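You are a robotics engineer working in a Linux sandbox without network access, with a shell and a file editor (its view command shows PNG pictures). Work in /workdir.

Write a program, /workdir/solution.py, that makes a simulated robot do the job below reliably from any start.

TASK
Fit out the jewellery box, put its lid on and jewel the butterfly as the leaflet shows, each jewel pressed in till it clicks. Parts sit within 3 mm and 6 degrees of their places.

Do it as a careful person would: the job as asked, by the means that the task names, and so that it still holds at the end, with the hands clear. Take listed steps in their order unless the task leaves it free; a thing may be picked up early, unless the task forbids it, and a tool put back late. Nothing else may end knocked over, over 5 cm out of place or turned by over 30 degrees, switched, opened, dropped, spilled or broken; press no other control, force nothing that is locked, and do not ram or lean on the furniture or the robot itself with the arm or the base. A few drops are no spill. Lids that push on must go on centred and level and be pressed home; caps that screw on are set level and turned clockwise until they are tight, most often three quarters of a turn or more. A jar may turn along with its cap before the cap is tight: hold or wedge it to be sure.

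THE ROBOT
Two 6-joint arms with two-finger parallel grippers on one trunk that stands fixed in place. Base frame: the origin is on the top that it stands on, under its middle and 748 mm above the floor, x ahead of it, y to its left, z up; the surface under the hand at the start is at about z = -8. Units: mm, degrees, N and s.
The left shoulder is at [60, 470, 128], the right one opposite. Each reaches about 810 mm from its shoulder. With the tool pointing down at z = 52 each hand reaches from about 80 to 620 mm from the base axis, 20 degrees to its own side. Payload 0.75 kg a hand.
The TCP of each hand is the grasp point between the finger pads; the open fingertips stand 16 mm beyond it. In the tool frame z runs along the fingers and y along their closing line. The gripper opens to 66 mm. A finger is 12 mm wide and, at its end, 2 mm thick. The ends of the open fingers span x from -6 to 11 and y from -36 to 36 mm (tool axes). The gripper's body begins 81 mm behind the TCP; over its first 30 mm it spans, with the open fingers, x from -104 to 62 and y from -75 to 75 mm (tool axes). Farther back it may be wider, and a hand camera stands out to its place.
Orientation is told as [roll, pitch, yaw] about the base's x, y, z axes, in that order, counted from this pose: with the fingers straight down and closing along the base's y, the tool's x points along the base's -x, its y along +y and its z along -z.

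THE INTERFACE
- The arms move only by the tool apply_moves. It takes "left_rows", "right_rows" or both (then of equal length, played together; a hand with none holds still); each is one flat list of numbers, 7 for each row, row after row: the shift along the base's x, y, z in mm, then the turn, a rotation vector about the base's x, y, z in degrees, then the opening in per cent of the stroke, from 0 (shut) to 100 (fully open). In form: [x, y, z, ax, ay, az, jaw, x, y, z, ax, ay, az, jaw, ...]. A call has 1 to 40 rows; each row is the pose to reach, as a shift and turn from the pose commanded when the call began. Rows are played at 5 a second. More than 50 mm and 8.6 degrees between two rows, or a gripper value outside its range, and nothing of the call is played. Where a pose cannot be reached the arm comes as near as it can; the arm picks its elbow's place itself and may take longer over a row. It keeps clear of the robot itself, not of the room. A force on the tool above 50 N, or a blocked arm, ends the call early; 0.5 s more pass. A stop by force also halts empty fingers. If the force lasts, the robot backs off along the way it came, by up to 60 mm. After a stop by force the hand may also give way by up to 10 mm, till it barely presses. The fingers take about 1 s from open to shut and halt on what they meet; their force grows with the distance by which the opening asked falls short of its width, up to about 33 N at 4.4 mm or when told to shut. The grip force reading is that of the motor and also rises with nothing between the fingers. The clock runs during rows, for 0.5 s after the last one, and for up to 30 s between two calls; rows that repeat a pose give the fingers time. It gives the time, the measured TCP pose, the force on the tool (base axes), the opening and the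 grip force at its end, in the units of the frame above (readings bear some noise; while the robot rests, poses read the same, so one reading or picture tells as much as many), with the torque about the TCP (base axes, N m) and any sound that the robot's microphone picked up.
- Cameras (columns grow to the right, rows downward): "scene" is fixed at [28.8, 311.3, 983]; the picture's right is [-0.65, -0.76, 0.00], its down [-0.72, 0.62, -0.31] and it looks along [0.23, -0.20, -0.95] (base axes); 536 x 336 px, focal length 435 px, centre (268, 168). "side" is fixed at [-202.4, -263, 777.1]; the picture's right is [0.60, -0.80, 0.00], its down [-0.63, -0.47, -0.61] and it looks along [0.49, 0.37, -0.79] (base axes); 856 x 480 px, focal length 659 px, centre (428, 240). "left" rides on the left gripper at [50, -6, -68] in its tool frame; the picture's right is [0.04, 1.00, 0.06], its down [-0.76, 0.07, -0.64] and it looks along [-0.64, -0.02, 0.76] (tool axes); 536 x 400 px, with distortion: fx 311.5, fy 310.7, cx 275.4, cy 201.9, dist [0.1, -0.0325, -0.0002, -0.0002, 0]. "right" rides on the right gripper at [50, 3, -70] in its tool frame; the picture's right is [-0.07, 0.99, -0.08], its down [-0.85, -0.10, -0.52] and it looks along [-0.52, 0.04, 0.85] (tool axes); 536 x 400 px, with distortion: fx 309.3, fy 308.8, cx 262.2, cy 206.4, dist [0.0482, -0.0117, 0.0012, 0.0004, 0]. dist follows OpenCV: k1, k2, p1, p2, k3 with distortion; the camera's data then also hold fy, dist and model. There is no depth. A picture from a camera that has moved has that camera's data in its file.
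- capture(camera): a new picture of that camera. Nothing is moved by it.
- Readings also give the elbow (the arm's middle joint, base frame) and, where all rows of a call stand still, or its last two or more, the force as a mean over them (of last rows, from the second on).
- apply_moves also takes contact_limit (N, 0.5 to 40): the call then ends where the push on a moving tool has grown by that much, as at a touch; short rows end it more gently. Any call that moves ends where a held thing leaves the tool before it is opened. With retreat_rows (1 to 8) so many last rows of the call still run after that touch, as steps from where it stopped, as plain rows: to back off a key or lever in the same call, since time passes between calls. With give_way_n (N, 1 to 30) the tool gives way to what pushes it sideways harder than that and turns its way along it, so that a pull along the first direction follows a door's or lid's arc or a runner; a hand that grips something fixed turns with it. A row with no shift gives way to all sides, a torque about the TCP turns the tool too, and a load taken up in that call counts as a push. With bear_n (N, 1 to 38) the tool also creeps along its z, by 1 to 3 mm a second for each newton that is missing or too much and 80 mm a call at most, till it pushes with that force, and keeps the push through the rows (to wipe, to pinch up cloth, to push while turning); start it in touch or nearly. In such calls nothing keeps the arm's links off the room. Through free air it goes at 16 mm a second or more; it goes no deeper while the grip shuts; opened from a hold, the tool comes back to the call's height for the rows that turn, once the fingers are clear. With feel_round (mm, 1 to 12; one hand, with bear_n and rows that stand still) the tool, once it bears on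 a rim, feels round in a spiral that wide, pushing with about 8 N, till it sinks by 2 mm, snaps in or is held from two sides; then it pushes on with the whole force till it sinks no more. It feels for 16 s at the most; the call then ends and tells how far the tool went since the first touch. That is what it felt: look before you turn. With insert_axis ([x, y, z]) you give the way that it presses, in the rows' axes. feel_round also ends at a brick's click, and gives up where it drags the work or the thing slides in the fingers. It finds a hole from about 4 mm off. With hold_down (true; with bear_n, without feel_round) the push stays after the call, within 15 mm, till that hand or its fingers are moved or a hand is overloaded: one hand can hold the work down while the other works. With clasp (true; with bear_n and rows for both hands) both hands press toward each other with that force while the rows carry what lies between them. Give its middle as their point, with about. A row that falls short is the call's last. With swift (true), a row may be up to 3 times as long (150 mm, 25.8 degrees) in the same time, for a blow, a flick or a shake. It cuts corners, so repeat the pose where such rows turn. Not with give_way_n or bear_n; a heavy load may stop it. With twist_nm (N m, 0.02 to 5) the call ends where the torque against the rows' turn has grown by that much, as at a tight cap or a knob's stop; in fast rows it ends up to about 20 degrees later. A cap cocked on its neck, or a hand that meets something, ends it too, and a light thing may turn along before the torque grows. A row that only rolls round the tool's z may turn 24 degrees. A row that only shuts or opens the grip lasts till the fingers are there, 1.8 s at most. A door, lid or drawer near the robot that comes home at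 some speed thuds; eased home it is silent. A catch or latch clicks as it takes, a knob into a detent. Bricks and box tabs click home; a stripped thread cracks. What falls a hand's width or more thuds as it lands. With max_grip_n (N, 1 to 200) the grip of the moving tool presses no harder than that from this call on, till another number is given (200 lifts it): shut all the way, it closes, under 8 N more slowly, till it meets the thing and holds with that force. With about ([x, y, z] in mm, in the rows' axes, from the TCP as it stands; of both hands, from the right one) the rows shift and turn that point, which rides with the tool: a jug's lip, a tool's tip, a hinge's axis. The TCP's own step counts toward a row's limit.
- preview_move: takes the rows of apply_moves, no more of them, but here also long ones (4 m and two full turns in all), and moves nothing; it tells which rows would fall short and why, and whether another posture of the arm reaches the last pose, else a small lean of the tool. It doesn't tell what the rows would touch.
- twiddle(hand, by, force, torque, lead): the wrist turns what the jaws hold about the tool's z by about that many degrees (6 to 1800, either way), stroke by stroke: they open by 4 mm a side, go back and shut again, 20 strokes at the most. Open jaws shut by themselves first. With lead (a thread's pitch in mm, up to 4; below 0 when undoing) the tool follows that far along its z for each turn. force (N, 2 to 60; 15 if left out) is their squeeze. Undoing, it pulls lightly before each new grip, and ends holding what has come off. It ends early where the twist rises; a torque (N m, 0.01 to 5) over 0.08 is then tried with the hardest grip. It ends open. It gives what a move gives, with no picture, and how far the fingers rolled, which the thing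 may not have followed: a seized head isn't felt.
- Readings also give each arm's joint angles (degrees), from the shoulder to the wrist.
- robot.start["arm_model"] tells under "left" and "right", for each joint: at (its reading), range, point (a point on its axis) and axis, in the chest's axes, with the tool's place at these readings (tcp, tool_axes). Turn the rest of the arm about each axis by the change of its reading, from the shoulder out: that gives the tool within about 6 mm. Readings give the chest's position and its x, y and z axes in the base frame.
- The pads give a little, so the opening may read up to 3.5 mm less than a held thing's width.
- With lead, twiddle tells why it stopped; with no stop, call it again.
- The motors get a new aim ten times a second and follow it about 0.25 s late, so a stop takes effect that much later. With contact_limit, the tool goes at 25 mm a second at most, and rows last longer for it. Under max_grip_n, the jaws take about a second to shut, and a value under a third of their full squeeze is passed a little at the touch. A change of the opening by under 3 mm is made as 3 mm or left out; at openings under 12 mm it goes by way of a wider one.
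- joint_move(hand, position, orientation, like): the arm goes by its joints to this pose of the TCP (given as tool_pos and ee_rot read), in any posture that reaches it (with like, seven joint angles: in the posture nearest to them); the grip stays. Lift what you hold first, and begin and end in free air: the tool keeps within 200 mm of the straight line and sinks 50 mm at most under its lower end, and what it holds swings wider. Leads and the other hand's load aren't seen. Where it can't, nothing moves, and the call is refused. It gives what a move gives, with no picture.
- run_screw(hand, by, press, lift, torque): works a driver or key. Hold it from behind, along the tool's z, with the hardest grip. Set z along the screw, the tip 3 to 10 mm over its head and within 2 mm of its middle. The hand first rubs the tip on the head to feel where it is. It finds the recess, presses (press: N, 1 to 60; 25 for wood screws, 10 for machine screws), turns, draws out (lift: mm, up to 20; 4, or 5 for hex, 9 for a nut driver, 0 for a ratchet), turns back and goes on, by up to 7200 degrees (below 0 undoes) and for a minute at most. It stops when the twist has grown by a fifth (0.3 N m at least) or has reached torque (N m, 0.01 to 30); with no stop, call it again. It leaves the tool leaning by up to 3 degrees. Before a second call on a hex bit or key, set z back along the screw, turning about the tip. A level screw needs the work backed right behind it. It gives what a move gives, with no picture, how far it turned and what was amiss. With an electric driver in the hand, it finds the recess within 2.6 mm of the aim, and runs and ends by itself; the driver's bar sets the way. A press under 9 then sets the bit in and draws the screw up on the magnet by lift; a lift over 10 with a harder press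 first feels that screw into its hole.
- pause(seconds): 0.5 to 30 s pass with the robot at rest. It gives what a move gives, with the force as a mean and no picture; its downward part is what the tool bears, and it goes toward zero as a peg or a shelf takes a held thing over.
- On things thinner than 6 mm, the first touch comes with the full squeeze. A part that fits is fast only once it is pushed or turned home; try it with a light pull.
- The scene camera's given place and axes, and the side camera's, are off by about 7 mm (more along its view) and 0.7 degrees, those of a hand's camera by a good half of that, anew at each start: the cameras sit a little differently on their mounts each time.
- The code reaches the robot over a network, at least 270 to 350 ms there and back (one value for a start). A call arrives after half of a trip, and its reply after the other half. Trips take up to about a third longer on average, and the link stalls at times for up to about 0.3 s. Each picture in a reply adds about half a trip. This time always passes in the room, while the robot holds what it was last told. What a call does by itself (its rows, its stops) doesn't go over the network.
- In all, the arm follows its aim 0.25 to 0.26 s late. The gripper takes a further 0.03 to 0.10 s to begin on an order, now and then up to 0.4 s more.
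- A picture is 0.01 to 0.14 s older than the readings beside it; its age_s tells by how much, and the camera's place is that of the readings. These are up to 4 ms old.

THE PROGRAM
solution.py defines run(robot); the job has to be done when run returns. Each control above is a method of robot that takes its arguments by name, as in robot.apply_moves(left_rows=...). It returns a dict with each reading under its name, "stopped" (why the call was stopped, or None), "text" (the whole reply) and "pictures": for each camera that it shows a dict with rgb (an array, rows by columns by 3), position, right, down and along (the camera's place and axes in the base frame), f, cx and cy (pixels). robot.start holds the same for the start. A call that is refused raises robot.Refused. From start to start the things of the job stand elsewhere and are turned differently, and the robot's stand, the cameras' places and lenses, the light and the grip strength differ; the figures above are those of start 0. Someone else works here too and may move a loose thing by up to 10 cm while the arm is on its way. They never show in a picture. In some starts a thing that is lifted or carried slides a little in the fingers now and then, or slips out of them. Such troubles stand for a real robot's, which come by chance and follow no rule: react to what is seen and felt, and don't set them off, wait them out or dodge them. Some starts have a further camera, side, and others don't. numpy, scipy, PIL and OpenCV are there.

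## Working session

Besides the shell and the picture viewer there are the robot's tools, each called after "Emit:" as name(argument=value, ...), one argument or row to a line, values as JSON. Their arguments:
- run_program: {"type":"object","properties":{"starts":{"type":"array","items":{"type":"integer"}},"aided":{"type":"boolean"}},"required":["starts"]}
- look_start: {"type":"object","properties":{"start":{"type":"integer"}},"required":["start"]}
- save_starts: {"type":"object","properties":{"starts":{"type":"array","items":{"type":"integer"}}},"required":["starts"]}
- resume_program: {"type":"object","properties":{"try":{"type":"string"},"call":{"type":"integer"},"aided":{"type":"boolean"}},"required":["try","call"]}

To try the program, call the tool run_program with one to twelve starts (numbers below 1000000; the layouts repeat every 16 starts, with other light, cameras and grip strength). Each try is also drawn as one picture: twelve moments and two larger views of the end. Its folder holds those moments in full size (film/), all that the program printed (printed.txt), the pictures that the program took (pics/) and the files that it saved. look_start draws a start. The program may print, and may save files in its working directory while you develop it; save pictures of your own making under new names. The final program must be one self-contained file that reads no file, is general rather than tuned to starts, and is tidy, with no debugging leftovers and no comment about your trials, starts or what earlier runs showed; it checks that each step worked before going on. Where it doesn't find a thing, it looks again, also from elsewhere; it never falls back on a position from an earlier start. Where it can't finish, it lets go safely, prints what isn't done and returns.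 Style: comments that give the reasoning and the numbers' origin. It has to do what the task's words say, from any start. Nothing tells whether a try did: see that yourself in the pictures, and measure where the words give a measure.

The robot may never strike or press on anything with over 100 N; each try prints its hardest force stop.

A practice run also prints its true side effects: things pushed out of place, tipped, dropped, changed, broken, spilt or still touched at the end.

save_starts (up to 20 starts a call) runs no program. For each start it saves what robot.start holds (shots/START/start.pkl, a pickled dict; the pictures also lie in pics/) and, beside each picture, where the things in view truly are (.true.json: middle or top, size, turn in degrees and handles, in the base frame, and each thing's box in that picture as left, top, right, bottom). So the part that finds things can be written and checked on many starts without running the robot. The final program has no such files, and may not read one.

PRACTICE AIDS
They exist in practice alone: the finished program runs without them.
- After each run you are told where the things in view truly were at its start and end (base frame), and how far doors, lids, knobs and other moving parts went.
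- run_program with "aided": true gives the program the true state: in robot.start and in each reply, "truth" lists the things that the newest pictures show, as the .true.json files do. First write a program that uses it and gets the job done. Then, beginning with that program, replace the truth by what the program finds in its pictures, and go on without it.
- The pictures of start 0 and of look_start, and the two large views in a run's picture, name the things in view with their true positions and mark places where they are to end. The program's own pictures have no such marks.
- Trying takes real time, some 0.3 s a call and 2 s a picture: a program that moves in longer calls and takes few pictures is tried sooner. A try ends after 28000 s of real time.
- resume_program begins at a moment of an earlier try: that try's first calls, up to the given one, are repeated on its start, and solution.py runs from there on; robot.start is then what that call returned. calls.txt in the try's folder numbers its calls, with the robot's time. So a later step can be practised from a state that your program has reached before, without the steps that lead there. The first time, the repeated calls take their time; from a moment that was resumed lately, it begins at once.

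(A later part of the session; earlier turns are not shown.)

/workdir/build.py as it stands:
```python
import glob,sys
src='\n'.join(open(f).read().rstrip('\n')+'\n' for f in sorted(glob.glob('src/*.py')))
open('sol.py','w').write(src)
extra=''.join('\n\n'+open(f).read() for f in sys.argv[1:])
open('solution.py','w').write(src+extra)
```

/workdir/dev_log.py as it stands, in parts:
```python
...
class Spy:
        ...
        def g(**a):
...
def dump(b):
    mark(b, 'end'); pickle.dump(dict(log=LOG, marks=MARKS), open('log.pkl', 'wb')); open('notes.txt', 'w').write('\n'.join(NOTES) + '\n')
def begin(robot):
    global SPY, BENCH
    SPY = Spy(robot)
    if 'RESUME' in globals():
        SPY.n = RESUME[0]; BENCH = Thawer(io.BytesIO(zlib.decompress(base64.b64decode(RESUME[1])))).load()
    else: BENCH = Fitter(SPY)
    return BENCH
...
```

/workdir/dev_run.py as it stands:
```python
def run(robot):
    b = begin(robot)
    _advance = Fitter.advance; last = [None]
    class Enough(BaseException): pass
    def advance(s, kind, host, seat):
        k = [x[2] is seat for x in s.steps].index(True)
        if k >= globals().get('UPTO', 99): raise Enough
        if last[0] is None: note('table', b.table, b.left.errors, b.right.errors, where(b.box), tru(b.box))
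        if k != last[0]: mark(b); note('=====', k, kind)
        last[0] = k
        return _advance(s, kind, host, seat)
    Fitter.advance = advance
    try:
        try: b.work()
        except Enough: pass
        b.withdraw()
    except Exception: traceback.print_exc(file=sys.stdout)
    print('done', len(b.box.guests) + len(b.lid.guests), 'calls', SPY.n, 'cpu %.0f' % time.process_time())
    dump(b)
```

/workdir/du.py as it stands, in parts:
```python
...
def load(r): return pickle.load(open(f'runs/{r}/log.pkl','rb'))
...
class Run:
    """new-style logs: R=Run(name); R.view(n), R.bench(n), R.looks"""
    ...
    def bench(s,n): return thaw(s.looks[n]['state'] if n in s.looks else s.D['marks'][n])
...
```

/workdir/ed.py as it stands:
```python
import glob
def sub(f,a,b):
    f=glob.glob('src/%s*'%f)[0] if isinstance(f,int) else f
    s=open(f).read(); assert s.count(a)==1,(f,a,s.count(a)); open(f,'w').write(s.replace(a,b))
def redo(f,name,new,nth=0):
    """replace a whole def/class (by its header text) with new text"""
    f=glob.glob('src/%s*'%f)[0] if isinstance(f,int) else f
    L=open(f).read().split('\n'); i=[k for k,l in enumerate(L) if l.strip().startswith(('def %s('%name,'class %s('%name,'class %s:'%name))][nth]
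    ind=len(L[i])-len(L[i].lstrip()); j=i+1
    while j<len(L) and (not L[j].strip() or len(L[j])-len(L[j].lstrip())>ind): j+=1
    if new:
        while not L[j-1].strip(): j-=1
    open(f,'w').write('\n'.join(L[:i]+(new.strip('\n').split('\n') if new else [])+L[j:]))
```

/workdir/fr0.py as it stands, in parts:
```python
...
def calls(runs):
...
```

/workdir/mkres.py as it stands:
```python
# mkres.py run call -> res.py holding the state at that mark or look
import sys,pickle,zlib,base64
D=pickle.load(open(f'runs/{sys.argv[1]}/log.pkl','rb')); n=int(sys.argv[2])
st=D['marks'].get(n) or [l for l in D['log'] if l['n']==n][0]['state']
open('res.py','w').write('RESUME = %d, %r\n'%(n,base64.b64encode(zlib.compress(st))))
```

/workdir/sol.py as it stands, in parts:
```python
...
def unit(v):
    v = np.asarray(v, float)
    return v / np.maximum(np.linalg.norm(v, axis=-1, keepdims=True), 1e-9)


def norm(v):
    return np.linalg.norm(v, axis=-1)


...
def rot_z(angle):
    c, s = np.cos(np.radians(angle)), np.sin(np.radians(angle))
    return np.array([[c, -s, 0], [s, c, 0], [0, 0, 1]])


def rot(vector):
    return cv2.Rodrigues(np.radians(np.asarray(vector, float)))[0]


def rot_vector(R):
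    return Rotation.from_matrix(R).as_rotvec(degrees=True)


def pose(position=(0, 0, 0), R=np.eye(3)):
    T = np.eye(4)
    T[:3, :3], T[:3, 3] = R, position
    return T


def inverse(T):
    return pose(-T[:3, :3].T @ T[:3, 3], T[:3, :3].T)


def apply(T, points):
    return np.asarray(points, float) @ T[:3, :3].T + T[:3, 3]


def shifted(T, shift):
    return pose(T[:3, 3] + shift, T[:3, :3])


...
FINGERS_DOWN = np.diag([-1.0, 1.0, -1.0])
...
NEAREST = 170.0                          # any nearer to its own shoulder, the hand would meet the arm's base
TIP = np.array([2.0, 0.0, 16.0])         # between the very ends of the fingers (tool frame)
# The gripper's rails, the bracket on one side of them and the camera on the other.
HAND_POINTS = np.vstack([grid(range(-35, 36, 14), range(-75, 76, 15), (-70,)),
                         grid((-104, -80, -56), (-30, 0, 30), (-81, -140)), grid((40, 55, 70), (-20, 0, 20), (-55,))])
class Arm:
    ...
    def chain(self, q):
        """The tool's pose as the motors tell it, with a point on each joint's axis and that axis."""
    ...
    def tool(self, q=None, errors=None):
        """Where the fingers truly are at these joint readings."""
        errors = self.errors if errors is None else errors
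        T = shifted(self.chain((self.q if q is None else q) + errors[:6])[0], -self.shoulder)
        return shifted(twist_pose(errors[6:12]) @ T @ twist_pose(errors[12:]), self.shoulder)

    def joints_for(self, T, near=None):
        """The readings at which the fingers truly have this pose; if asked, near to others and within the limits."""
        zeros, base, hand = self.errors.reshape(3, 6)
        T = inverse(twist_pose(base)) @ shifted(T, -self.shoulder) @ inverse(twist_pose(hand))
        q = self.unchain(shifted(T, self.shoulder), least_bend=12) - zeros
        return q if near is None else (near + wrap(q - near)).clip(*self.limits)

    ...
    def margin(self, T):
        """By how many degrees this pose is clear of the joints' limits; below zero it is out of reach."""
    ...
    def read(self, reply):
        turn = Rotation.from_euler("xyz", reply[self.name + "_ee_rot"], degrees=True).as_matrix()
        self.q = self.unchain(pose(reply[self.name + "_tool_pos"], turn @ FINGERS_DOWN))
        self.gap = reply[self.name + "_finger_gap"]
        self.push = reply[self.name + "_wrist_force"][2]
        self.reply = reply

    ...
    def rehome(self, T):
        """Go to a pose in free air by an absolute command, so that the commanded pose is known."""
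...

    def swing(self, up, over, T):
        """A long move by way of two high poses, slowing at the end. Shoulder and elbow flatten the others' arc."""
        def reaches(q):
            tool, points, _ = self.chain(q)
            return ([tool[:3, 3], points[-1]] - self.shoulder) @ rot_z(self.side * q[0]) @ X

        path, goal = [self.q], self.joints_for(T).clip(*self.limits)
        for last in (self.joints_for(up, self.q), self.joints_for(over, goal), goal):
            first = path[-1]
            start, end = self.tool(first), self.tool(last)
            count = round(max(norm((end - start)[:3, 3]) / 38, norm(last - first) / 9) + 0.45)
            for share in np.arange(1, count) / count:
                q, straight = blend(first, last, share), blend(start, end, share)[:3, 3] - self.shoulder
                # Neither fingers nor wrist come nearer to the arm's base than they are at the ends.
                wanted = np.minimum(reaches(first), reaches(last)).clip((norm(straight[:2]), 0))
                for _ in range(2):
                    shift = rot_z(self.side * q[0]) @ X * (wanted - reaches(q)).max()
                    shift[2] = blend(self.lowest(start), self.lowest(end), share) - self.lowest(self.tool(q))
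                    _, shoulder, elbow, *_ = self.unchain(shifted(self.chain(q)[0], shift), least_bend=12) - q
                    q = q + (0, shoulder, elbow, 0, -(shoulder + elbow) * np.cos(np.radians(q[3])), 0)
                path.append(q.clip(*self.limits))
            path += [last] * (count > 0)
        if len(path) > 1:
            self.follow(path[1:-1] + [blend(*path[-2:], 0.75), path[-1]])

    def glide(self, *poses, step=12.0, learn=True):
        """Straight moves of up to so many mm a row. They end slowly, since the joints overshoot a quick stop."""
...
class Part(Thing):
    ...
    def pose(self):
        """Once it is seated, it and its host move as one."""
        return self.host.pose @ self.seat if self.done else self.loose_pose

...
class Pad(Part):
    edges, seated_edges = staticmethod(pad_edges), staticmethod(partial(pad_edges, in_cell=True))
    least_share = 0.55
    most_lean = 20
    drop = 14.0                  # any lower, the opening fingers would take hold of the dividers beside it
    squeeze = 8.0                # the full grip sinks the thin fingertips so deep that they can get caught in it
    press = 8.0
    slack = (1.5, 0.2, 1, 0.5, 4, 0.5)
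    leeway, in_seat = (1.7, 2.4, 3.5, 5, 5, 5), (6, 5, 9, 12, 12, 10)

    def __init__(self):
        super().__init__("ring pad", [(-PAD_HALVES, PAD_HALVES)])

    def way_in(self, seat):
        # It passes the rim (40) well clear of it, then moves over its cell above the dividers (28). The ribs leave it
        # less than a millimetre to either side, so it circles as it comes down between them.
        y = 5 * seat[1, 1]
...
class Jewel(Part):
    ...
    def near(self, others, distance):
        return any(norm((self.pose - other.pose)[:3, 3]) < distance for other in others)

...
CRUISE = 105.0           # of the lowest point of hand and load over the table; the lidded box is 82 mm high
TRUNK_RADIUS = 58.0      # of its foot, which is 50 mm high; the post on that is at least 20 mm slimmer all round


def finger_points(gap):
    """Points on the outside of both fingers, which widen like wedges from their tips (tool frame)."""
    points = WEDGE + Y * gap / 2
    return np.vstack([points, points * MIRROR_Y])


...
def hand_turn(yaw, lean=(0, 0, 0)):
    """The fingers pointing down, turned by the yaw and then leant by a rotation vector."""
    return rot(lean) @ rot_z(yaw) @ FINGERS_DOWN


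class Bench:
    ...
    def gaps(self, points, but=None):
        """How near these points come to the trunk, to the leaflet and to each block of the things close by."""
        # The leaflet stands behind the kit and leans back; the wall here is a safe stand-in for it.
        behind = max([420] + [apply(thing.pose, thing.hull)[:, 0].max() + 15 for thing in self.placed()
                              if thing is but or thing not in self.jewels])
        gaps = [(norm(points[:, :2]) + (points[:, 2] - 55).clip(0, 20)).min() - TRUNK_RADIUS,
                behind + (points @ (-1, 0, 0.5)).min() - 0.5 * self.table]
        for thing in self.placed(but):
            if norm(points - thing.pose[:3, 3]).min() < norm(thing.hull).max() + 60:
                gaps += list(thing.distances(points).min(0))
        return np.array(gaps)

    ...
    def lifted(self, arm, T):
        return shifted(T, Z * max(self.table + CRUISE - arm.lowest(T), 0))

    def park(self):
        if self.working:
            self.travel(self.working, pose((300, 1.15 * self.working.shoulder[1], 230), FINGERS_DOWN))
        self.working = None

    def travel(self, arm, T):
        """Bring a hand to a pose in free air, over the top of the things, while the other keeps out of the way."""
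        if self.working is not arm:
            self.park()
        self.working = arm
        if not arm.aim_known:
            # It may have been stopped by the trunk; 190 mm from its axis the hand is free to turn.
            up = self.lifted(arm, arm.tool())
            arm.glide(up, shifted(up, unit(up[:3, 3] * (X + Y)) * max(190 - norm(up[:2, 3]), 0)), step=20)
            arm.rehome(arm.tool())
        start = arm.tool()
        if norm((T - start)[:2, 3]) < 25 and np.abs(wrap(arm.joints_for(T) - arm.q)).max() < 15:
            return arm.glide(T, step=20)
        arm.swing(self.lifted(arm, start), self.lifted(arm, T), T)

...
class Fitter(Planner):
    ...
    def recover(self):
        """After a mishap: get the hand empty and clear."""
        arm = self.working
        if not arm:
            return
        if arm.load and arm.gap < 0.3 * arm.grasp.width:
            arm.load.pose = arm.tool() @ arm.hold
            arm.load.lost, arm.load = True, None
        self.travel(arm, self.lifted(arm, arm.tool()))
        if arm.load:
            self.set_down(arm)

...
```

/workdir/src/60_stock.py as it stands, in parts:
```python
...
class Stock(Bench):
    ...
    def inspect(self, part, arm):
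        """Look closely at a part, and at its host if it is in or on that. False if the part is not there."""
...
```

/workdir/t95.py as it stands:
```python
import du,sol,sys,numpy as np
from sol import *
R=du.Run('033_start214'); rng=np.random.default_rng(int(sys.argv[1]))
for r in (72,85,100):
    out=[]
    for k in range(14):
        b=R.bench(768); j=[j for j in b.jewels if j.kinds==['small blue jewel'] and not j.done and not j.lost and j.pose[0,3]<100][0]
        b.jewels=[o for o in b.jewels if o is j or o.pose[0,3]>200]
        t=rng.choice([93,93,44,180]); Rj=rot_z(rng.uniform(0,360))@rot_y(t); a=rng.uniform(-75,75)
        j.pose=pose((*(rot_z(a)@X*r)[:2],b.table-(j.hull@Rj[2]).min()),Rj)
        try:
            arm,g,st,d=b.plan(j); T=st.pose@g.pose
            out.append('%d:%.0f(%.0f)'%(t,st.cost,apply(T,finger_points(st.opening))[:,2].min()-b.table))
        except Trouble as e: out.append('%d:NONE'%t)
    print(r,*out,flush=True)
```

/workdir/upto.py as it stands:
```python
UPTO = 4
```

```bash
cd /workdir && python3 - <<'E'
from ed import *
sub(45,'(1.7, 2.4, 3.5, 5, 5, 5)','(1.7, 2.4, 3.5, 5, 5, 5.6)')
E
echo "UPTO = 11" > upto.py; python3 mkres.py 033_start214 790 && python3 build.py dev_log.py res.py upto.py dev_run.py
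```

```text
(no output)
```

Emit:
resume_program(
  try="033_start214",
  call=790,
  aided=true,
)

```text
start 214: the program ran to its end; ended at 2096 s after 82 calls; force stops 0; side effects: kb jewel is still touched; picture: runs/034_start214/film.png
truly, at the start (base frame, mm): walnut jewellery box middle [310.0, 168.0, 20.0], turned 152.0 degrees; butterfly lid middle [287.0, 452.0, 13.0], turned -54.0 degrees; long divider middle [309.0, -76.0, 20.0], turned 87.0 degrees; short divider middle [341.0, -36.0, 20.0], turned 87.0 degrees; short divider middle [371.0, -38.0, 20.0], turned 87.0 degrees; purple ring pad middle [356.0, -196.0, 18.0], turned -41.0 degrees; large teal jewel middle [265.0, -32.0, 10.0], turned 88.0 degrees; large teal jewel middle [263.0, -74.0, 10.0], turned 115.0 degrees; small pink jewel middle [261.0, -116.0, 10.0], turned -97.0 degrees; small pink jewel middle [290.0, 55.0, 4.0], turned -116.0 degrees; small blue jewel middle [223.0, -30.0, 10.0], turned -132.0 degrees; small blue jewel middle [263.0, -184.0, 3.0], turned -80.0 degrees; large purple jewel middle [200.0, -213.0, 5.0], turned 145.0 degrees; large purple jewel middle [226.0, 12.0, 10.0], turned -141.0 degrees; small teal jewel middle [219.0, -113.0, 10.0], turned 147.0 degrees; small teal jewel middle [397.0, 52.0, 4.0], turned -180.0 degrees
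truly, at the end (base frame, mm): walnut jewellery box middle [310.0, 168.0, 20.0], turned 152.0 degrees; butterfly lid middle [310.0, 167.0, 57.0], turned 152.0 degrees; long divider middle [310.0, 167.0, 19.0], turned 152.0 degrees; short divider middle [336.0, 153.0, 19.0], turned 62.0 degrees; short divider middle [284.0, 182.0, 19.0], turned -118.0 degrees; purple ring pad middle [323.0, 194.0, 20.0], turned -33.0 degrees; large teal jewel middle [265.0, -32.0, 10.0], turned 88.0 degrees; large teal jewel middle [263.0, -74.0, 10.0], turned 115.0 degrees; small pink jewel middle [327.0, 135.0, 59.0], turned 54.0 degrees; small pink jewel middle [274.0, 163.0, 59.0], turned -24.0 degrees; small blue jewel middle [254.0, 185.0, 59.0], turned -70.0 degrees; small blue jewel middle [54.0, -68.0, 107.0], turned -75.0 degrees; large purple jewel middle [200.0, -213.0, 5.0], turned 145.0 degrees; large purple jewel middle [225.0, 12.0, 10.0], turned -142.0 degrees; small teal jewel middle [295.0, 193.0, 58.0], turned -148.0 degrees; small teal jewel middle [341.0, 168.0, 59.0], turned 1.0 degrees
the right arm fell short: out of reach; looking again
the right arm fell short: out of reach; looking again
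the right arm fell short: out of reach; looking again
the right arm fell short: out of reach; looking again
the right arm fell short: out of reach; looking again
the right arm fell short: out of reach; looking again
the right arm fell short: out of reach; looking again
the right arm fell short: out of reach; looking again
the right arm fell short: out of reach; looking again
the right arm fell short: out of reach; looking again
the right arm fell short: out of reach
the right arm fell short: out of reach
the right arm fell short: out of reach
done 10 calls 872 cpu 18
```

```bash
cd /workdir && export OMP_NUM_THREADS=1 && head -20 runs/034_start214/notes.txt | cut -c1-200; python3 - <<'E'
from du import *
from sol import *
np.set_printoptions(precision=1)
R=Run('034_start214')
b=R.bench(min(R.looks)); k=0
for n,l in R.calls.items():
    if l['kind']=='look' or n<797: continue
    arm=b.right; arm.read(l['r']); T=arm.tool(); h=apply(T,HAND_POINTS)
    m=[x[55:] for x in l['r']['text'].split('\n') if 'reach' in x]; k+=bool(m)
    print(n,l['kind'][:5],l['tag'][:3],T[:3,3],T[:3,2],arm.q,'body r %.0f'%norm(h[:,:2]).min(), h[norm(h[:,:2]).argmin()],*m)
    if k>3: break
E
```

```text
790 0s table -5.61 [ 0.1  0.1  0.   1.  -0.9 -0.8  0.4  1.9 -0.7 -0.2 -0.1 -0.1  1.3 -0.1 -0.4  0.   0.1  0. ] [-0.4 -0.  -0.1  0.5  1.9  2.9  1.5 -1.   0.3  0.3  0.3 -0.1  1.2  0.   0.5 -0.2  0.1  0.
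790 0s MARK 
790 0s ===== 10 small blue jewel
794 1902s inspect left True ['small blu'] [ 46.7 -76.2   3.8] y-124 t95 TRUE small blu [ 48 -78   3] y-53 t93 
794 1902s plan right lean 135 at [-2.  0.  2.] cost 53.20 open 23.00 VIA TABLE 3.8s
799 1927s track jewel 3 True 0.68/58 [ 0.3  0.3  0.  -0.   0.  -0.8]
801 1930s track jewel 1 True 0.65/56 [-0.5 -0.2  0.   0.  -0.  -0. ]
802 1932s TROUBLE the right arm fell short: out of reach
812 1959s track lid 4 True 1.00/519 [-0.1 -0.2  0.3 -0.  -0.  -0. ]
812 1959s locate lid [310.6 165.3  55.2] y151 t0 TRUE butterfly [310 167  57] y152 t0
812 1959s MARK 
812 1959s ===== 4 lid
816 1966s inspect left True ['lid'] [310.9 165.8  55.1] y151 t0 TRUE butterfly [310 167  57] y152 t0 off [-0.3 -0.   0.2 -0.2  0.1  0.1]
816 1966s MARK 
816 1966s ===== 10 small blue jewel
820 1976s inspect left True ['small blu'] [ 47.1 -76.2   3.8] y-127 t93 TRUE small blu [ 48 -78   3] y-53 t93 
820 1976s plan right lean 135 at [-2.  0.  2.] cost 67.62 open 23.00 VIA TABLE 4.0s
825 2000s track jewel 3 True 0.79/68 [-0.4  0.3  0.   0.  -0.  -0.3]
827 2003s track jewel 1 True 0.79/67 [ 0.2  0.1  0.   0.  -0.  -0.1]
830 2011s lower from [ 1.  -0.5  0.3] to [ 1.  -0.5  0.3] push 4.50
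797 apply ['jaws', 'pick', 'carry'] [ 29.1 -89.  113.1] [ 0.5  0.4 -0.8] [114.    1.9 121.1 -49.3  51.9 -85.7] body r 60 [-37.6 -46.6 187.3]
798 apply ['glide', 'pick', 'carry'] [ 28.3 -93.8  46.3] [ 0.5  0.4 -0.8] [114.4  10.  126.3 -57.8  44.5 -71.9] body r 64 [-38.4 -50.6 120. ]
800 apply ['glide', 'pick', 'carry'] [ 36.4 -82.3  34.4] [ 0.5  0.4 -0.8] [112.3  13.  124.9 -59.4  42.7 -70.6] body r 48 [-29.2 -38.2 108.6]
802 apply ['settle', 'pick', 'carry'] [ 33.8 -81.   37.8] [ 0.5  0.4 -0.8] [113.   12.8 124.9 -60.6  43.2 -69.9] body r 51 [-33.4 -38.7 111.6] an: row 4 (row 4: the arm would meet the robot's body; short by 7.0 mm and 1.0 degrees)
803 apply ['glide', 'travel', 'recover'] [  70.3 -169.3  121.2] [ 0.5  0.5 -0.7] [113.3 -15.9 139.4 -52.2  50.2 -83.1] body r 130 [   3.4 -130.2  197. ]
804 joint ['rehome', 'travel', 'recover'] [  70.8 -169.5  121.5] [ 0.5  0.5 -0.7] [113.3 -15.8 139.4 -52.3  50.4 -83.2] body r 130 [   3.6 -130.2  196.9]
805 apply ['swing', 'travel', 'recover'] [ 33.6 -81.5 111.1] [ 0.5  0.4 -0.8] [113.2   3.3 120.3 -50.6  51.5 -85. ] body r 52 [-33.7 -39.3 184.9]
806 apply ['swing', 'travel', 'park'] [ 302.1 -541.   228.3] [ 0. -0. -1.] [-15.2 -20.9 111.   -1.   87.3 -18.6] body r 537 [ 266.9 -465.8  297.9]
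807 apply ['swing', 'travel', 'look_at'] [ 302.1 -541.1  228.3] [ 0. -0. -1.] [-15.2 -20.9 111.   -1.   87.3 -18.7] body r 537 [ 266.9 -465.9  297.9]
809 apply ['swing', 'travel', 'look_at'] [ 302.1 -541.   228.3] [ 0. -0. -1.] [-15.2 -20.9 111.   -1.   87.3 -18.6] body r 537 [ 266.9 -465.8  297.9]
811 apply ['swing', 'travel', 'look_at'] [ 302.1 -541.1  228.3] [ 0. -0. -1.] [-15.2 -20.9 111.   -1.   87.3 -18.7] body r 537 [ 266.9 -465.9  297.9]
813 apply ['swing', 'travel', 'look_at'] [ 302.1 -541.   228.3] [ 0. -0. -1.] [-15.2 -20.9 111.   -1.   87.3 -18.6] body r 537 [ 266.9 -465.8  297.9]
815 apply ['swing', 'travel', 'look_at'] [ 302.1 -541.1  228.3] [ 0. -0. -1.] [-15.2 -20.9 111.   -1.   87.3 -18.7] body r 537 [ 266.9 -465.9  297.9]
817 apply ['swing', 'travel', 'look_at'] [ 302.1 -541.   228.3] [ 0. -0. -1.] [-15.2 -20.9 111.   -1.   87.3 -18.6] body r 537 [ 266.9 -465.8  297.9]
819 apply ['swing', 'travel', 'look_at'] [ 302.1 -541.1  228.4] [ 0. -0. -1.] [-15.2 -20.9 111.   -1.   87.3 -18.7] body r 537 [ 266.9 -465.9  298. ]
821 apply ['swing', 'travel', 'park'] [ 302.1 -541.   228.4] [ 0. -0. -1.] [-15.2 -20.9 111.   -1.   87.3 -18.6] body r 537 [ 266.9 -465.8  298. ]
822 apply ['swing', 'travel', 'pick'] [ 26.1 -90.8 110. ] [ 0.5  0.5 -0.7] [115.6   2.3 122.6 -53.   51.9 -80. ] body r 66 [-41.5 -50.7 184.6]
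823 apply ['jaws', 'pick', 'carry'] [ 26.1 -90.7 110.1] [ 0.5  0.5 -0.7] [115.6   2.3 122.6 -53.   51.9 -80.1] body r 65 [-41.5 -50.6 184.7]
824 apply ['glide', 'pick', 'carry'] [ 30.4 -93.8  45.6] [ 0.5  0.5 -0.7] [115.1  10.4 127.5 -62.   44.9 -66.1] body r 65 [-37.  -52.9 120. ]
826 apply ['glide', 'pick', 'carry'] [ 37.4 -85.7  33.2] [ 0.5  0.5 -0.7] [113.2  12.9 126.9 -63.9  42.6 -64.8] body r 53 [-29.4 -44.5 108. ]
828 apply ['settle', 'pick', 'carry'] [ 40.  -85.7  28.5] [ 0.5  0.4 -0.7] [112.8  13.7 126.8 -64.3  42.6 -63.8] body r 51 [-26.3 -43.4 103.1]
829 apply ['settle', 'pick', 'carry'] [ 39.4 -83.1  29.4] [ 0.5  0.4 -0.7] [112.9  14.  126.3 -64.6  42.9 -63.7] body r 49 [-27.3 -41.2 103.9]
830 apply ['glide', 'pick', 'carry'] [ 40.4 -82.5  12.6] [ 0.5  0.5 -0.7] [112.5  16.5 127.1 -68.   40.8 -59.3] body r 49 [-25.9 -41.1  87.7]
831 apply ['jaws', 'pick', 'carry'] [ 40.5 -82.6  12.5] [ 0.5  0.4 -0.7] [112.5  16.5 127.1 -67.8  40.8 -59.7] body r 49 [-25.9 -41.1  87.4]
833 apply ['glide', 'pick', 'carry'] [ 40.8 -83.   46. ] [ 0.5  0.4 -0.7] [112.6  11.4 125.6 -61.4  44.3 -68.5] body r 48 [-26.  -40.7 120.1]
834 apply ['swing', 'travel', 'set_down'] [ 52.2 -68.  117.6] [ 0.5  0.4 -0.8] [110.1   6.7 114.  -47.7  57.  -77.9] body r 16 [  0.1 -15.5 196.8] an: row 6 (row 6: the arm would meet the robot's body; short by 3.0 mm and 3.0 degrees)
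835 apply ['glide', 'travel', 'recover'] [ 114.1 -144.4  124.1] [ 0.5  0.4 -0.8] [103.1 -10.2 132.8 -50.6  50.5 -79.1] body r 112 [ 53.2 -98.4 195.7]
836 joint ['rehome', 'travel', 'recover'] [ 114.3 -144.6  124.2] [ 0.5  0.4 -0.8] [103.  -10.3 132.9 -50.6  50.4 -79.5] body r 112 [ 53.1 -98.7 195.6]
837 apply ['swing', 'travel', 'recover'] [ 53.8 -69.2 116.8] [ 0.5  0.4 -0.8] [109.9   6.4 114.5 -47.7  56.5 -77.9] body r 17 [  1.8 -16.8 196.1]
838 apply ['swing', 'travel', 'set_down'] [ 53.6 -68.7 117. ] [ 0.5  0.4 -0.8] [109.9   6.5 114.3 -47.7  56.6 -77.9] body r 16 [  1.6 -16.3 196.3] an: row 1 (row 1: the arm would meet the robot's body; short by 9.0 mm and 5.0 degrees)
839 apply ['glide', 'travel', 'recover'] [ 115.1 -145.3  124.9] [ 0.5  0.4 -0.8] [102.9 -10.4 132.8 -50.3  50.6 -80.2] body r 113 [ 53.7 -99.1 196.1]
840 joint ['rehome', 'travel', 'recover'] [ 115.4 -145.6  125. ] [ 0.5  0.4 -0.8] [102.8 -10.5 132.8 -50.2  50.6 -80.5] body r 113 [ 53.8 -99.3 196. ]
841 apply ['swing', 'travel', 'recover'] [ 53.9 -68.6 119.5] [ 0.5  0.4 -0.8] [109.9   6.3 114.1 -47.6  57.  -78.6] body r 16 [  1.4 -16.1 198.5]
842 apply ['swing', 'travel', 'set_down'] [ 53.7 -68.6 119.1] [ 0.5  0.4 -0.8] [109.9   6.3 114.1 -47.6  56.9 -78.5] body r 16 [  1.2 -16.1 198.1] an: row 1 (row 1: the arm would meet the robot's body; short by 10.0 mm and 5.0 degrees)
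```

```bash
cd /workdir && cat > dev_trunk.py <<'E'
def run(robot):
    b = begin(robot); rng = np.random.default_rng(0); out = []
    for arm in b.arms:
        b.travel(arm, pose((300, 1.15 * arm.shoulder[1], 230), FINGERS_DOWN))
    for arm in b.arms:
        b.travel(arm, pose((280, 0.3 * arm.shoulder[1], 150), FINGERS_DOWN))
        start = arm.chain(arm.aim)[0]; k = 0
        while k < 110:
            d = rot_z(rng.uniform(-85, 85)) @ X; R = hand_turn(rng.uniform(-180, 180), rot_z(rng.uniform(0, 360)) @ X * rng.uniform(0, 45)); z = rng.choice([15, 15, 45, 115])
            Ts = [pose(d * r + Z * z, R) for r in np.arange(170, 40, -4.)]
            if min(arm.margin(T) for T in Ts) < 1 or norm(apply(Ts[0], HAND_POINTS)[:, :2]).min() < 70: continue
            k += 1; rows = []
            for T in [pose(d * 230 + Z * 120, R)] + Ts: rows += [*(T - start)[:3, 3], *rot_vector(T[:3, :3] @ start[:3, :3].T), 40]
            try: out.append((arm.name, Ts, robot.preview_move(**{arm.name + '_rows': [float(v) for v in rows]})['text']))
            except robot.Refused as e: print(e)
    pickle.dump(out, open('prev.pkl', 'wb')); print(out[0][2][:600])
E
python3 build.py dev_log.py dev_trunk.py
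```

```text
(no output)
```

Emit:
run_program(
  starts=[214],
  aided=true,
)

```text
start 214: the program ran to its end; ended at 101 s after 231 calls; force stops 0; side effects: none; picture: runs/035_start214/film.png
truly, at the start (base frame, mm): walnut jewellery box middle [310.0, 168.0, 20.0], turned 152.0 degrees; butterfly lid middle [287.0, 452.0, 13.0], turned -54.0 degrees; long divider middle [309.0, -76.0, 20.0], turned 87.0 degrees; short divider middle [341.0, -36.0, 20.0], turned 87.0 degrees; short divider middle [371.0, -38.0, 20.0], turned 87.0 degrees; purple ring pad middle [356.0, -196.0, 18.0], turned -41.0 degrees; large teal jewel middle [265.0, -32.0, 10.0], turned 88.0 degrees; large teal jewel middle [263.0, -74.0, 10.0], turned 115.0 degrees; small pink jewel middle [261.0, -116.0, 10.0], turned -97.0 degrees; small pink jewel middle [290.0, 55.0, 4.0], turned -116.0 degrees; small blue jewel middle [223.0, -30.0, 10.0], turned -132.0 degrees; small blue jewel middle [263.0, -184.0, 3.0], turned -80.0 degrees; large purple jewel middle [200.0, -213.0, 5.0], turned 145.0 degrees; large purple jewel middle [226.0, 12.0, 10.0], turned -141.0 degrees; small teal jewel middle [219.0, -113.0, 10.0], turned 147.0 degrees; small teal jewel middle [397.0, 52.0, 4.0], turned -180.0 degrees
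truly, at the end (base frame, mm): walnut jewellery box middle [310.0, 168.0, 20.0], turned 152.0 degrees; butterfly lid middle [287.0, 452.0, 13.0], turned -54.0 degrees; long divider middle [309.0, -76.0, 20.0], turned 87.0 degrees; short divider middle [341.0, -36.0, 20.0], turned 87.0 degrees; short divider middle [371.0, -38.0, 20.0], turned 87.0 degrees; purple ring pad middle [356.0, -196.0, 18.0], turned -41.0 degrees; large teal jewel middle [265.0, -32.0, 10.0], turned 88.0 degrees; large teal jewel middle [263.0, -74.0, 10.0], turned 115.0 degrees; small pink jewel middle [261.0, -116.0, 10.0], turned -97.0 degrees; small pink jewel middle [290.0, 55.0, 4.0], turned -116.0 degrees; small blue jewel middle [223.0, -30.0, 10.0], turned -132.0 degrees; small blue jewel middle [263.0, -184.0, 3.0], turned -80.0 degrees; large purple jewel middle [200.0, -213.0, 5.0], turned 145.0 degrees; large purple jewel middle [226.0, 12.0, 10.0], turned -141.0 degrees; small teal jewel middle [219.0, -113.0, 10.0], turned 147.0 degrees; small teal jewel middle [397.0, 52.0, 4.0], turned -180.0 degrees
left hand would fall short: row 17, 18, 19, 20, 21, 22, 23, 24, 25, 26, 27, 28, 29, 30, 31, 32, 33, 34 (row 17: the arm would meet the robot's body; short by 3.0 mm and 0.0 degrees; no clear posture reaches the last pose from here)
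```

```bash
cd /workdir && export OMP_NUM_THREADS=1 && cat > t96.py <<'E'
from du import *
from sol import *
import re
D=pickle.load(open('runs/035_start214/prev.pkl','rb')); C=[]
for name,Ts,t in D:
    m=re.search(r"row (\d+): the arm would meet the robot's body",t)
    if m and int(m[1])>2: C.append(Ts[int(m[1])-2])
    elif 'short' in t: print(t[:150])
print(len(C),len(D))
def gap(T,f):
    F,B=apply(T,finger_points(26)),apply(T,HAND_POINTS); return min(f(F).min(),f(B).min()-8)
for lab,f in (('old',lambda p:norm(p[:,:2])-60),('new',lambda p:norm(p[:,:2])+(p[:,2]-55).clip(0,20)-58),
  ('c',lambda p:norm(p[:,:2])-np.interp(p[:,2],(50,170),(56,30))),('d',lambda p:norm(p[:,:2]+(10,0))-np.interp(p[:,2],(50,170),(62,35)))):
    print(lab,np.percentile([gap(T,f) for T in C],[0,10,50,90,97,100]))
rows=[]
for T in C:
    F,B=apply(T,finger_points(26)),apply(T,HAND_POINTS); f=lambda p:norm(p[:,:2])-np.interp(p[:,2],(50,170),(56,30))
    P=np.vstack([F,B]); g=np.r_[f(F),f(B)-8]; k=g.argmin(); rows.append((g[k],*P[k],k>=len(F),*apply(inverse(T),P[k])))
rows=np.array(rows); np.set_printoptions(precision=0); print(rows[np.argsort(-rows[:,0])][:14])
for lo,hi in ((0,30),(30,50),(50,70),(70,90),(90,110),(110,130),(130,160),(160,300)):
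    s=rows[(rows[:,3]>=lo)&(rows[:,3]<hi)]; print(lo,hi,len(s),np.percentile(norm(s[:,1:3]),[10,50,90,100]) if len(s) else '')
E
python3 t96.py | tail -40
```

```text
right hand would fall short: row 1, 2, 3, 4, 5, 6, 7, 8, 9, 10, 11, 12, 13, 14, 15, 16, 17, 18, 19, 20, 21, 22, 23, 24, 25, 26, 27, 28, 29, 30, 31, 32
right hand would fall short: row 1, 2, 3, 4, 5, 6, 7, 8, 9, 10, 11, 12, 13, 14, 15, 16, 17, 18, 19, 20, 21, 22, 23, 24, 25, 26, 27, 28, 29, 30, 31, 32
right hand would fall short: row 1, 14, 15, 16, 17, 18, 19, 20, 21, 22, 23, 24, 25, 26, 27, 28, 29, 30, 31, 32, 33, 34 (row 1: the arm is stretched; s
right hand would fall short: row 1, 2, 3, 4, 5, 6, 7, 8, 9, 10, 11, 12, 13, 14, 15, 16, 17, 18, 19, 20, 21, 22, 23, 24, 25, 26, 27, 28, 29, 30, 31, 32
right hand would fall short: row 1, 2, 3, 4, 5, 6, 7, 8, 9, 10, 11, 12, 13, 14, 15, 16, 17, 18, 19, 20, 21, 22, 23, 24, 25, 26, 27, 28, 29, 30, 31, 32
right hand would fall short: row 1, 28, 29, 30, 31, 32, 33, 34 (row 1: the arm is stretched; short by 28.0 mm and 4.0 degrees; no clear posture reache
right hand would fall short: row 1, 2, 3, 4, 5, 6, 7, 8, 9, 10, 11, 12, 13, 14, 15, 16, 17, 18, 19, 20, 21, 22, 23, 24, 25, 26, 27, 28, 29, 30, 31, 32
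right hand would fall short: row 1, 22, 23, 24, 25, 26, 27, 28, 29, 30, 31, 32, 33, 34 (row 1: the arm is stretched; short by 37.0 mm and 7.0 degrees;
right hand would fall short: row 1, 2, 3, 4, 5, 6, 7, 8, 9, 10, 11, 12, 13, 14, 15, 16, 17, 18, 19, 20, 21, 22, 23, 24, 25, 26, 27, 28, 29, 30, 31, 32
right hand would fall short: row 1, 28, 29, 30, 31, 32, 33, 34 (row 1: the arm is stretched; short by 23.0 mm and 6.0 degrees; no clear posture reache
right hand would fall short: row 1, 2, 3, 4, 5, 6, 7, 8, 9, 10, 11, 12, 13, 14, 15, 16, 17, 18, 19, 20, 21, 22, 23, 24, 25, 26, 27, 28, 29, 30, 31, 32
right hand would fall short: row 1, 2, 3, 4, 5, 6, 7, 8, 9, 10, 11, 12, 13, 14, 15, 16, 17, 18, 19, 20, 21, 22, 23, 24, 25, 26, 27, 28, 29, 30, 31, 32
right hand would fall short: row 1, 2, 3, 4, 5, 6, 7, 8, 9, 10, 11, 12, 13, 14, 15, 16, 17, 18, 19, 20, 21, 22, 23, 24, 25, 26, 27, 28, 29, 30, 31, 32
143 220
old [-66.76 -63.45 -48.06 -29.78 -16.32  -2.84]
new [-44.76 -42.02 -30.93  -9.11  -1.76   6.39]
c [-54.37 -43.96 -31.97 -13.65  -2.26   6.97]
d [-54.91 -43.94 -34.36 -12.98   0.81  10.02]
[[  7.  56.  29.  13.   0.   7.  15.  16.]
 [  6.  45. -34. 109.   1.  35. -75. -70.]
 [  4.  21.  44. 140.   1.  -7. -75. -70.]
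 [  1.  56.  -2.  93.   1.  35. -75. -70.]
 [ -1.  50.  22.  37.   0.  -3. -15.  16.]
 [ -6.  41.  29.  38.   0.   8.  15.  16.]
 [ -7.  21.  44.  33.   0.   8. -15.  16.]
 [ -8.  29. -27. 126.   1.  70.  20. -55.]
 [ -8.  51. -13.  64.   1.  35.  75. -70.]
 [-10.  43.  13.  90.   1.  35.  75. -70.]
 [-12.  33.   2. 140.   1. -21. -75. -70.]
 [-12.  38.  13. 106.   1.  21. -75. -70.]
 [-13.  12.  43.  77.   1. -35. -75. -70.]
 [-13.  13.  30. 131.   1.   7. -75. -70.]]
0 30 2 [44. 52. 61. 63.]
30 50 7 [24. 34. 52. 55.]
50 70 16 [18. 29. 39. 53.]
70 90 33 [ 9. 25. 37. 45.]
90 110 30 [ 7. 22. 41. 57.]
110 130 8 [ 8. 18. 34. 40.]
130 160 11 [ 4. 20. 33. 49.]
160 300 36 [ 3.  6. 10. 14.]
```

```bash
cd /workdir && export OMP_NUM_THREADS=1 && cat > t97.py <<'E'
from du import *
from sol import *
import glob,sys
for r in sorted(sum([glob.glob('runs/%s_*'%k) for k in sys.argv[1:]],[])):
    D=load(r[5:]); last={}; near=[]
    for l in D['log']:
        if l['kind']=='look': continue
        for h in ('left','right'):
            rows=l['args'].get(h+'_rows')
            if rows and h in last:
                S=last[h]; m=[]
                for w in np.reshape(rows,(-1,7)):
                    if norm(S[:2,3]+w[:2])<260: P=apply(pose(S[:3,3]+w[:3],rot(w[3:6])@S[:3,:3]),HAND_POINTS); k=norm(P[:,:2]).argmin(); m.append((round(norm(P[k,:2])),round(P[k,2])))
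                if m: near.append((*min(m),l['n'],l['tag'][2]))
            last[h]=pose(l['r'][h+'_tool_pos'],Rotation.from_euler('xyz',l['r'][h+'_ee_rot'],degrees=True).as_matrix()@FINGERS_DOWN)
    print(r[5:],sorted(near)[:3])
E
python3 t97.py 033 > o0.txt & python3 t97.py 031 > o1.txt; wait; cat o0.txt o1.txt
```

```text
033_start208 [(70, 140, 607, 'carry'), (71, 141, 608, 'carry'), (73, 187, 601, 'pick')]
033_start209 [(45, 264, 401, 'look_at'), (48, 260, 85, 'look_at'), (69, 194, 495, 'pick')]
033_start210 [(55, 209, 281, 'pick'), (62, 176, 716, 'pick'), (65, 188, 727, 'aim')]
033_start211 [(72, 89, 836, 'set_down'), (73, 137, 845, 'set_down'), (74, 65, 842, 'set_down')]
033_start212 [(62, 145, 283, 'carry'), (65, 125, 287, 'carry'), (66, 178, 288, 'aim')]
033_start213 [(16, 201, 30, 'circle'), (89, 237, 199, 'look_at'), (90, 212, 32, 'circle')]
033_start214 [(1, 208, 1106, 'recover'), (1, 216, 1107, 'look_at'), (2, 183, 1396, 'recover')]
033_start215 [(68, 189, 562, 'aim'), (70, 87, 559, 'carry'), (70, 121, 553, 'carry')]
033_start217 [(72, 91, 273, 'set_down'), (72, 135, 295, 'carry'), (74, 190, 288, 'pick')]
033_start218 [(61, 130, 676, 'set_down'), (61, 131, 572, 'set_down'), (62, 191, 863, 'set_down')]
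033_start220 [(90, 279, 725, 'look_at'), (92, 270, 727, 'recover'), (94, 242, 37, 'circle')]
033_start221 [(63, 178, 290, 'pick'), (68, 132, 297, 'carry'), (71, 117, 296, 'carry')]
031_start178 [(52, 209, 273, 'pick'), (63, 186, 430, 'look_at'), (66, 94, 676, 'carry')]
031_start192 [(77, 120, 284, 'carry'), (79, 176, 277, 'pick'), (79, 186, 289, 'aim')]
031_start193 [(61, 128, 293, 'carry'), (61, 143, 294, 'carry'), (65, 106, 296, 'carry')]
031_start194 [(57, 217, 278, 'pick'), (69, 225, 290, 'aim'), (71, 103, 286, 'carry')]
031_start196 [(68, 142, 288, 'carry'), (68, 205, 417, 'pick'), (69, 125, 292, 'carry')]
031_start198 [(68, 187, 924, 'set_down'), (70, 221, 329, 'pick'), (71, 96, 259, 'set_down')]
031_start200 [(70, 211, 514, 'look_at'), (71, 203, 266, 'set_down'), (72, 125, 906, 'carry')]
031_start201 [(57, 194, 436, 'set_down'), (63, 186, 425, 'pick'), (68, 190, 285, 'pick')]
031_start202 [(61, 100, 263, 'set_down'), (64, 111, 707, 'set_down'), (64, 182, 557, 'set_down')]
031_start205 [(51, 189, 307, 'pick'), (56, 251, 637, 'pick'), (58, 257, 636, 'pick')]
031_start206 [(67, 115, 585, 'carry'), (67, 197, 590, 'aim'), (68, 94, 586, 'carry')]
031_start207 [(66, 151, 436, 'set_down'), (67, 127, 779, 'set_down'), (68, 104, 554, 'set_down')]
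```

```bash
cd /workdir && export OMP_NUM_THREADS=1 && python3 - <<'E'
from ed import *
sub(50,'TRUNK_RADIUS = 58.0      # of its foot, which is 50 mm high; the post on that is at least 20 mm slimmer all round\n','')
sub(20,'''TIP = np.array(''','''TRUNK_RADIUS, POST_RADIUS = 58.0, 46.0   # what the trunk takes up at its foot, and from 70 mm over that
TIP = np.array(''')
sub(50,'''(norm(points[:, :2]) + (points[:, 2] - 55).clip(0, 20)).min() - TRUNK_RADIUS,''','''(norm(points[:, :2]) - np.interp(points[:, 2], (55, 70), (TRUNK_RADIUS, POST_RADIUS))).min(),''')
sub(20,'''                path.append(q.clip(*self.limits))
''','''                path.append(self.round_trunk(q.clip(*self.limits)))
''')
sub(20,'''    def swing(self, up''','''    def round_trunk(self, q):
        """These joints; or, if the hand's body would brush the trunk, those that take it just far enough out."""
        for _ in range(4):
            T = self.tool(q)
            body = apply(T, HAND_POINTS) * (X + Y)
            if norm(body).min() > POST_RADIUS:
                break
            q = self.joints_for(shifted(T, unit(body.mean(0)) * (POST_RADIUS + 5 - norm(body).min())), q)
        return q

    def swing(self, up''')
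sub(50,'''        if not arm.aim_known:
            # It may have been stopped by the trunk; 190 mm from its axis the hand is free to turn.
            up = self.lifted(arm, arm.tool())
            arm.glide(up, shifted(up, unit(up[:3, 3] * (X + Y)) * max(190 - norm(up[:2, 3]), 0)), step=20)
            arm.rehome(arm.tool())
''','''        if not arm.aim_known:
            self.rise(arm)
''')
sub(50,'''    def park(self):''','''    def rise(self, arm):
        """Lift a hand. If it was stopped, it may have been by the trunk; 190 mm from that it is free to turn."""
        up = self.lifted(arm, arm.tool())
        arm.glide(up, step=20)
        if not arm.aim_known:
            arm.glide(shifted(up, unit(up[:3, 3] * (X + Y)) * max(190 - norm(up[:2, 3]), 0)), step=20)
            arm.rehome(arm.tool())

    def park(self):''')
sub(80,'''        self.travel(arm, self.lifted(arm, arm.tool()))
        if arm.load:''','''        self.rise(arm)
        if arm.load:''')
E
python3 build.py dev_log.py res.py upto.py dev_run.py; python3 t95.py 0 > o0.txt 2>&1 &
cd /workdir; python3 - <<'E'
from du import *
from sol import *
np.set_printoptions(precision=1)
R=Run('033_start214'); b=R.bench(1136); arm=b.left; print(arm.limits)
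for n in range(1130,1140):
    l=R.calls[n]
    if l['kind']=='look': continue
    arm.read(l['r']); print(n,l['tag'][:4],arm.q,[x[55:] for x in l['r']['text'].split('\n') if 'reach' in x], np.reshape(l['args'].get('left_rows',[0]*7),(-1,7))[0])
print(b.left.aim)
E
wait; cat o0.txt
```

```text
[[-173. -102.    4. -173. -103. -173.]
 [ 173.   68.  176.  173.  124.  173.]]
1130 ['jaws', 'pick', 'carry', 'advance'] [ 32.2  48.8  38.8  28.9  52.3 -76.1] [] [ 0.   0.   0.   0.   0.   0.  34.8]
1131 ['glide', 'pick', 'carry', 'advance'] [ 34.8  48.8  47.3  35.7  43.5 -84.7] [] [-16.3 -26.    5.1  -0.8  -1.   -2.9  34.8]
1133 ['glide', 'travel', 'recover', 'work'] [ 34.8  48.8  47.3  35.7  43.5 -84.7] [] [ 0.   0.   0.   0.   0.   0.  34.8]
1134 ['jaws', 'look_at', 'locate', 'work'] [ 37.   49.5  47.6  35.6  43.3 -86.1] [] [  0.   0.   0.   0.   0.   0. 100.]
1135 ['swing', 'travel', 'look_at', 'locate'] [  64.5   21.1   41.1  -12.   121.8 -105.2] [] [  1.5  -2.8  24.8  -1.2  -2.1  -0.7 100. ]
1137 ['swing', 'travel', 'look_at', 'close_views'] [  65.4   23.3   35.1  -11.9  125.5 -105.2] ['n: row 1 (row 1: joint 5 at its end (1 is at the shoulder); short by 18.0 mm and 2.0 degrees)'] [-13.9 -26.7   9.    0.5   2.4  -1.5 100. ]
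1138 ['glide', 'travel', 'recover', 'work'] [  65.5   24.    33.9  -11.9  124.9 -105.6] [] [  2.6  -4.3  -0.2  -1.2  -0.7  -0.3 100. ]
1139 ['rehome', 'travel', 'recover', 'work'] [  65.5   23.9   33.9  -12.1  124.5 -105.7] [] [0 0 0 0 0 0 0]
[  57.4    5.8   68.4  -15.5  104.3 -105. ]
72 180:30(3) 44:37(2) 44:25(3) 180:12(3) 93:51(-0) 180:17(3) 180:14(3) 93:54(0) 93:29(3) 93:39(0) 180:22(3) 93:46(0) 180:26(3) 44:75(-1)
85 93:9(3) 93:8(3) 44:31(0) 44:14(3) 93:29(0) 180:11(3) 93:26(0) 180:10(3) 44:10(3) 93:39(1) 44:32(-0) 93:17(4) 180:11(3) 44:8(3)
100 44:8(5) 44:8(5) 93:7(4) 93:6(4) 180:9(4) 180:11(3) 93:12(4) 44:10(4) 180:10(3) 180:10(3) 180:10(3) 180:11(3) 93:19(4) 93:6(4)
```

```bash
cd /workdir && awk '$1>1105 && $1<1140' runs/033_start214/notes.txt | cut -c1-220; grep -c "inspect.*FAILED" runs/033_start214/notes.txt;  awk '$1>825' runs/033_start214/notes.txt | grep "inspect.*True" | grep -v "lid" | cut -c1-150 | awk '{print $1,$6,$7,$8,$9,$10,$11,$12,$13,$14}' | head -30
```

```text
1112 2788s track lid 4 True 1.00/503 [0.6 0.2 0.2 0.  0.  0. ]
1112 2788s locate lid [311.  165.8  55.1] y151 t0 TRUE butterfly [310 167  57] y152 t0
1112 2788s MARK 
1112 2788s ===== 4 lid
1116 2795s inspect left True ['lid'] [310.7 165.8  55.2] y151 t0 TRUE butterfly [310 167  57] y152 t0 off [ 0.3  0.   0.3  0.3 -0.  -0. ]
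1116 2795s MARK 
1116 2795s ===== 10 small blue jewel
1120 2805s inspect left FAILED ['small pin', 'small tea', 'small blu', 'large tea', 'large pur'] [506.8 107.1  10.4] y0 t0 TRUE small tea [341 168  59] y1 t0 
1128 2822s inspect left True ['small pin', 'small tea', 'small blu'] [666.2  76.9   3.7] y140 t131 TRUE small tea [341 168  59] y1 t0 
1128 2822s plan left lean -175 at [0.1 0.  1.7] cost 57.14 open 23.00 VIA TABLE 1.1s
1132 2838s track jewel 3 FAILED 0.00/0 [0. 0. 0. 0. 0. 0.]
1132 2838s TROUBLE the jewel is no longer where it was
1137 2849s TROUBLE the left arm fell short: out of reach
90
1052 ['large pur'] [224.1 11.8 9.7] y-0 t0 TRUE large
1056 ['large tea'] [259.8 -74.8 9.6] y0 t0 TRUE large
1060 ['large tea'] [262.6 -32.7 9.5] y-0 t0 TRUE large
1065 ['large tea', 'large pur'] [ 197.9 -214. 5.1] y180
1128 ['small pin', 'small tea', 'small blu'] [666.2 76.9 3.7]
1350 ['large pur'] [224. 11.8 9.7] y0 t0 TRUE large
1354 ['large tea'] [262.5 -32.7 9.5] y0 t0 TRUE large
1358 ['large tea'] [259.8 -74.5 9.6] y0 t0 TRUE large
1363 ['large tea', 'large pur'] [ 197.7 -214. 5.1] y180
1630 ['large pur'] [224.2 11.9 9.8] y0 t0 TRUE large
1634 ['large tea'] [259.8 -74.7 9.6] y0 t0 TRUE large
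1638 ['large tea'] [262.8 -32.8 9.6] y0 t0 TRUE large
1643 ['large tea', 'large pur'] [ 197.6 -213.7 5.1] y180
```

Emit:
resume_program(
  try="033_start214",
  call=790,
  aided=true,
)

```text
start 214: the program ran to its end; ended at 2213 s after 128 calls; force stops 0; side effects: none; picture: runs/036_start214/film.png
truly, at the start (base frame, mm): walnut jewellery box middle [310.0, 168.0, 20.0], turned 152.0 degrees; butterfly lid middle [287.0, 452.0, 13.0], turned -54.0 degrees; long divider middle [309.0, -76.0, 20.0], turned 87.0 degrees; short divider middle [341.0, -36.0, 20.0], turned 87.0 degrees; short divider middle [371.0, -38.0, 20.0], turned 87.0 degrees; purple ring pad middle [356.0, -196.0, 18.0], turned -41.0 degrees; large teal jewel middle [265.0, -32.0, 10.0], turned 88.0 degrees; large teal jewel middle [263.0, -74.0, 10.0], turned 115.0 degrees; small pink jewel middle [261.0, -116.0, 10.0], turned -97.0 degrees; small pink jewel middle [290.0, 55.0, 4.0], turned -116.0 degrees; small blue jewel middle [223.0, -30.0, 10.0], turned -132.0 degrees; small blue jewel middle [263.0, -184.0, 3.0], turned -80.0 degrees; large purple jewel middle [200.0, -213.0, 5.0], turned 145.0 degrees; large purple jewel middle [226.0, 12.0, 10.0], turned -141.0 degrees; small teal jewel middle [219.0, -113.0, 10.0], turned 147.0 degrees; small teal jewel middle [397.0, 52.0, 4.0], turned -180.0 degrees
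truly, at the end (base frame, mm): walnut jewellery box middle [310.0, 168.0, 20.0], turned 152.0 degrees; butterfly lid middle [311.0, 166.0, 57.0], turned 152.0 degrees; large teal jewel middle [265.0, -32.0, 10.0], turned 88.0 degrees; large teal jewel middle [263.0, -74.0, 10.0], turned 115.0 degrees; small pink jewel middle [328.0, 135.0, 59.0], turned 54.0 degrees; small pink jewel middle [275.0, 163.0, 59.0], turned -24.0 degrees; small blue jewel middle [255.0, 185.0, 59.0], turned -70.0 degrees; small blue jewel middle [357.0, 130.0, 59.0], turned 76.0 degrees; large purple jewel middle [200.0, -213.0, 5.0], turned 145.0 degrees; large purple jewel middle [225.0, 12.0, 10.0], turned -142.0 degrees; small teal jewel middle [295.0, 193.0, 58.0], turned -148.0 degrees; small teal jewel middle [341.0, 168.0, 59.0], turned 1.0 degrees; pink napkin middle [308.0, -344.0, 10.0], its own corners [[268.0, -372.0, -5.0], [220.0, -308.0, -5.0], [279.0, -232.0, -5.0], [412.0, -438.0, -5.0]], 32% lying open
done 11 calls 918 cpu 26
```

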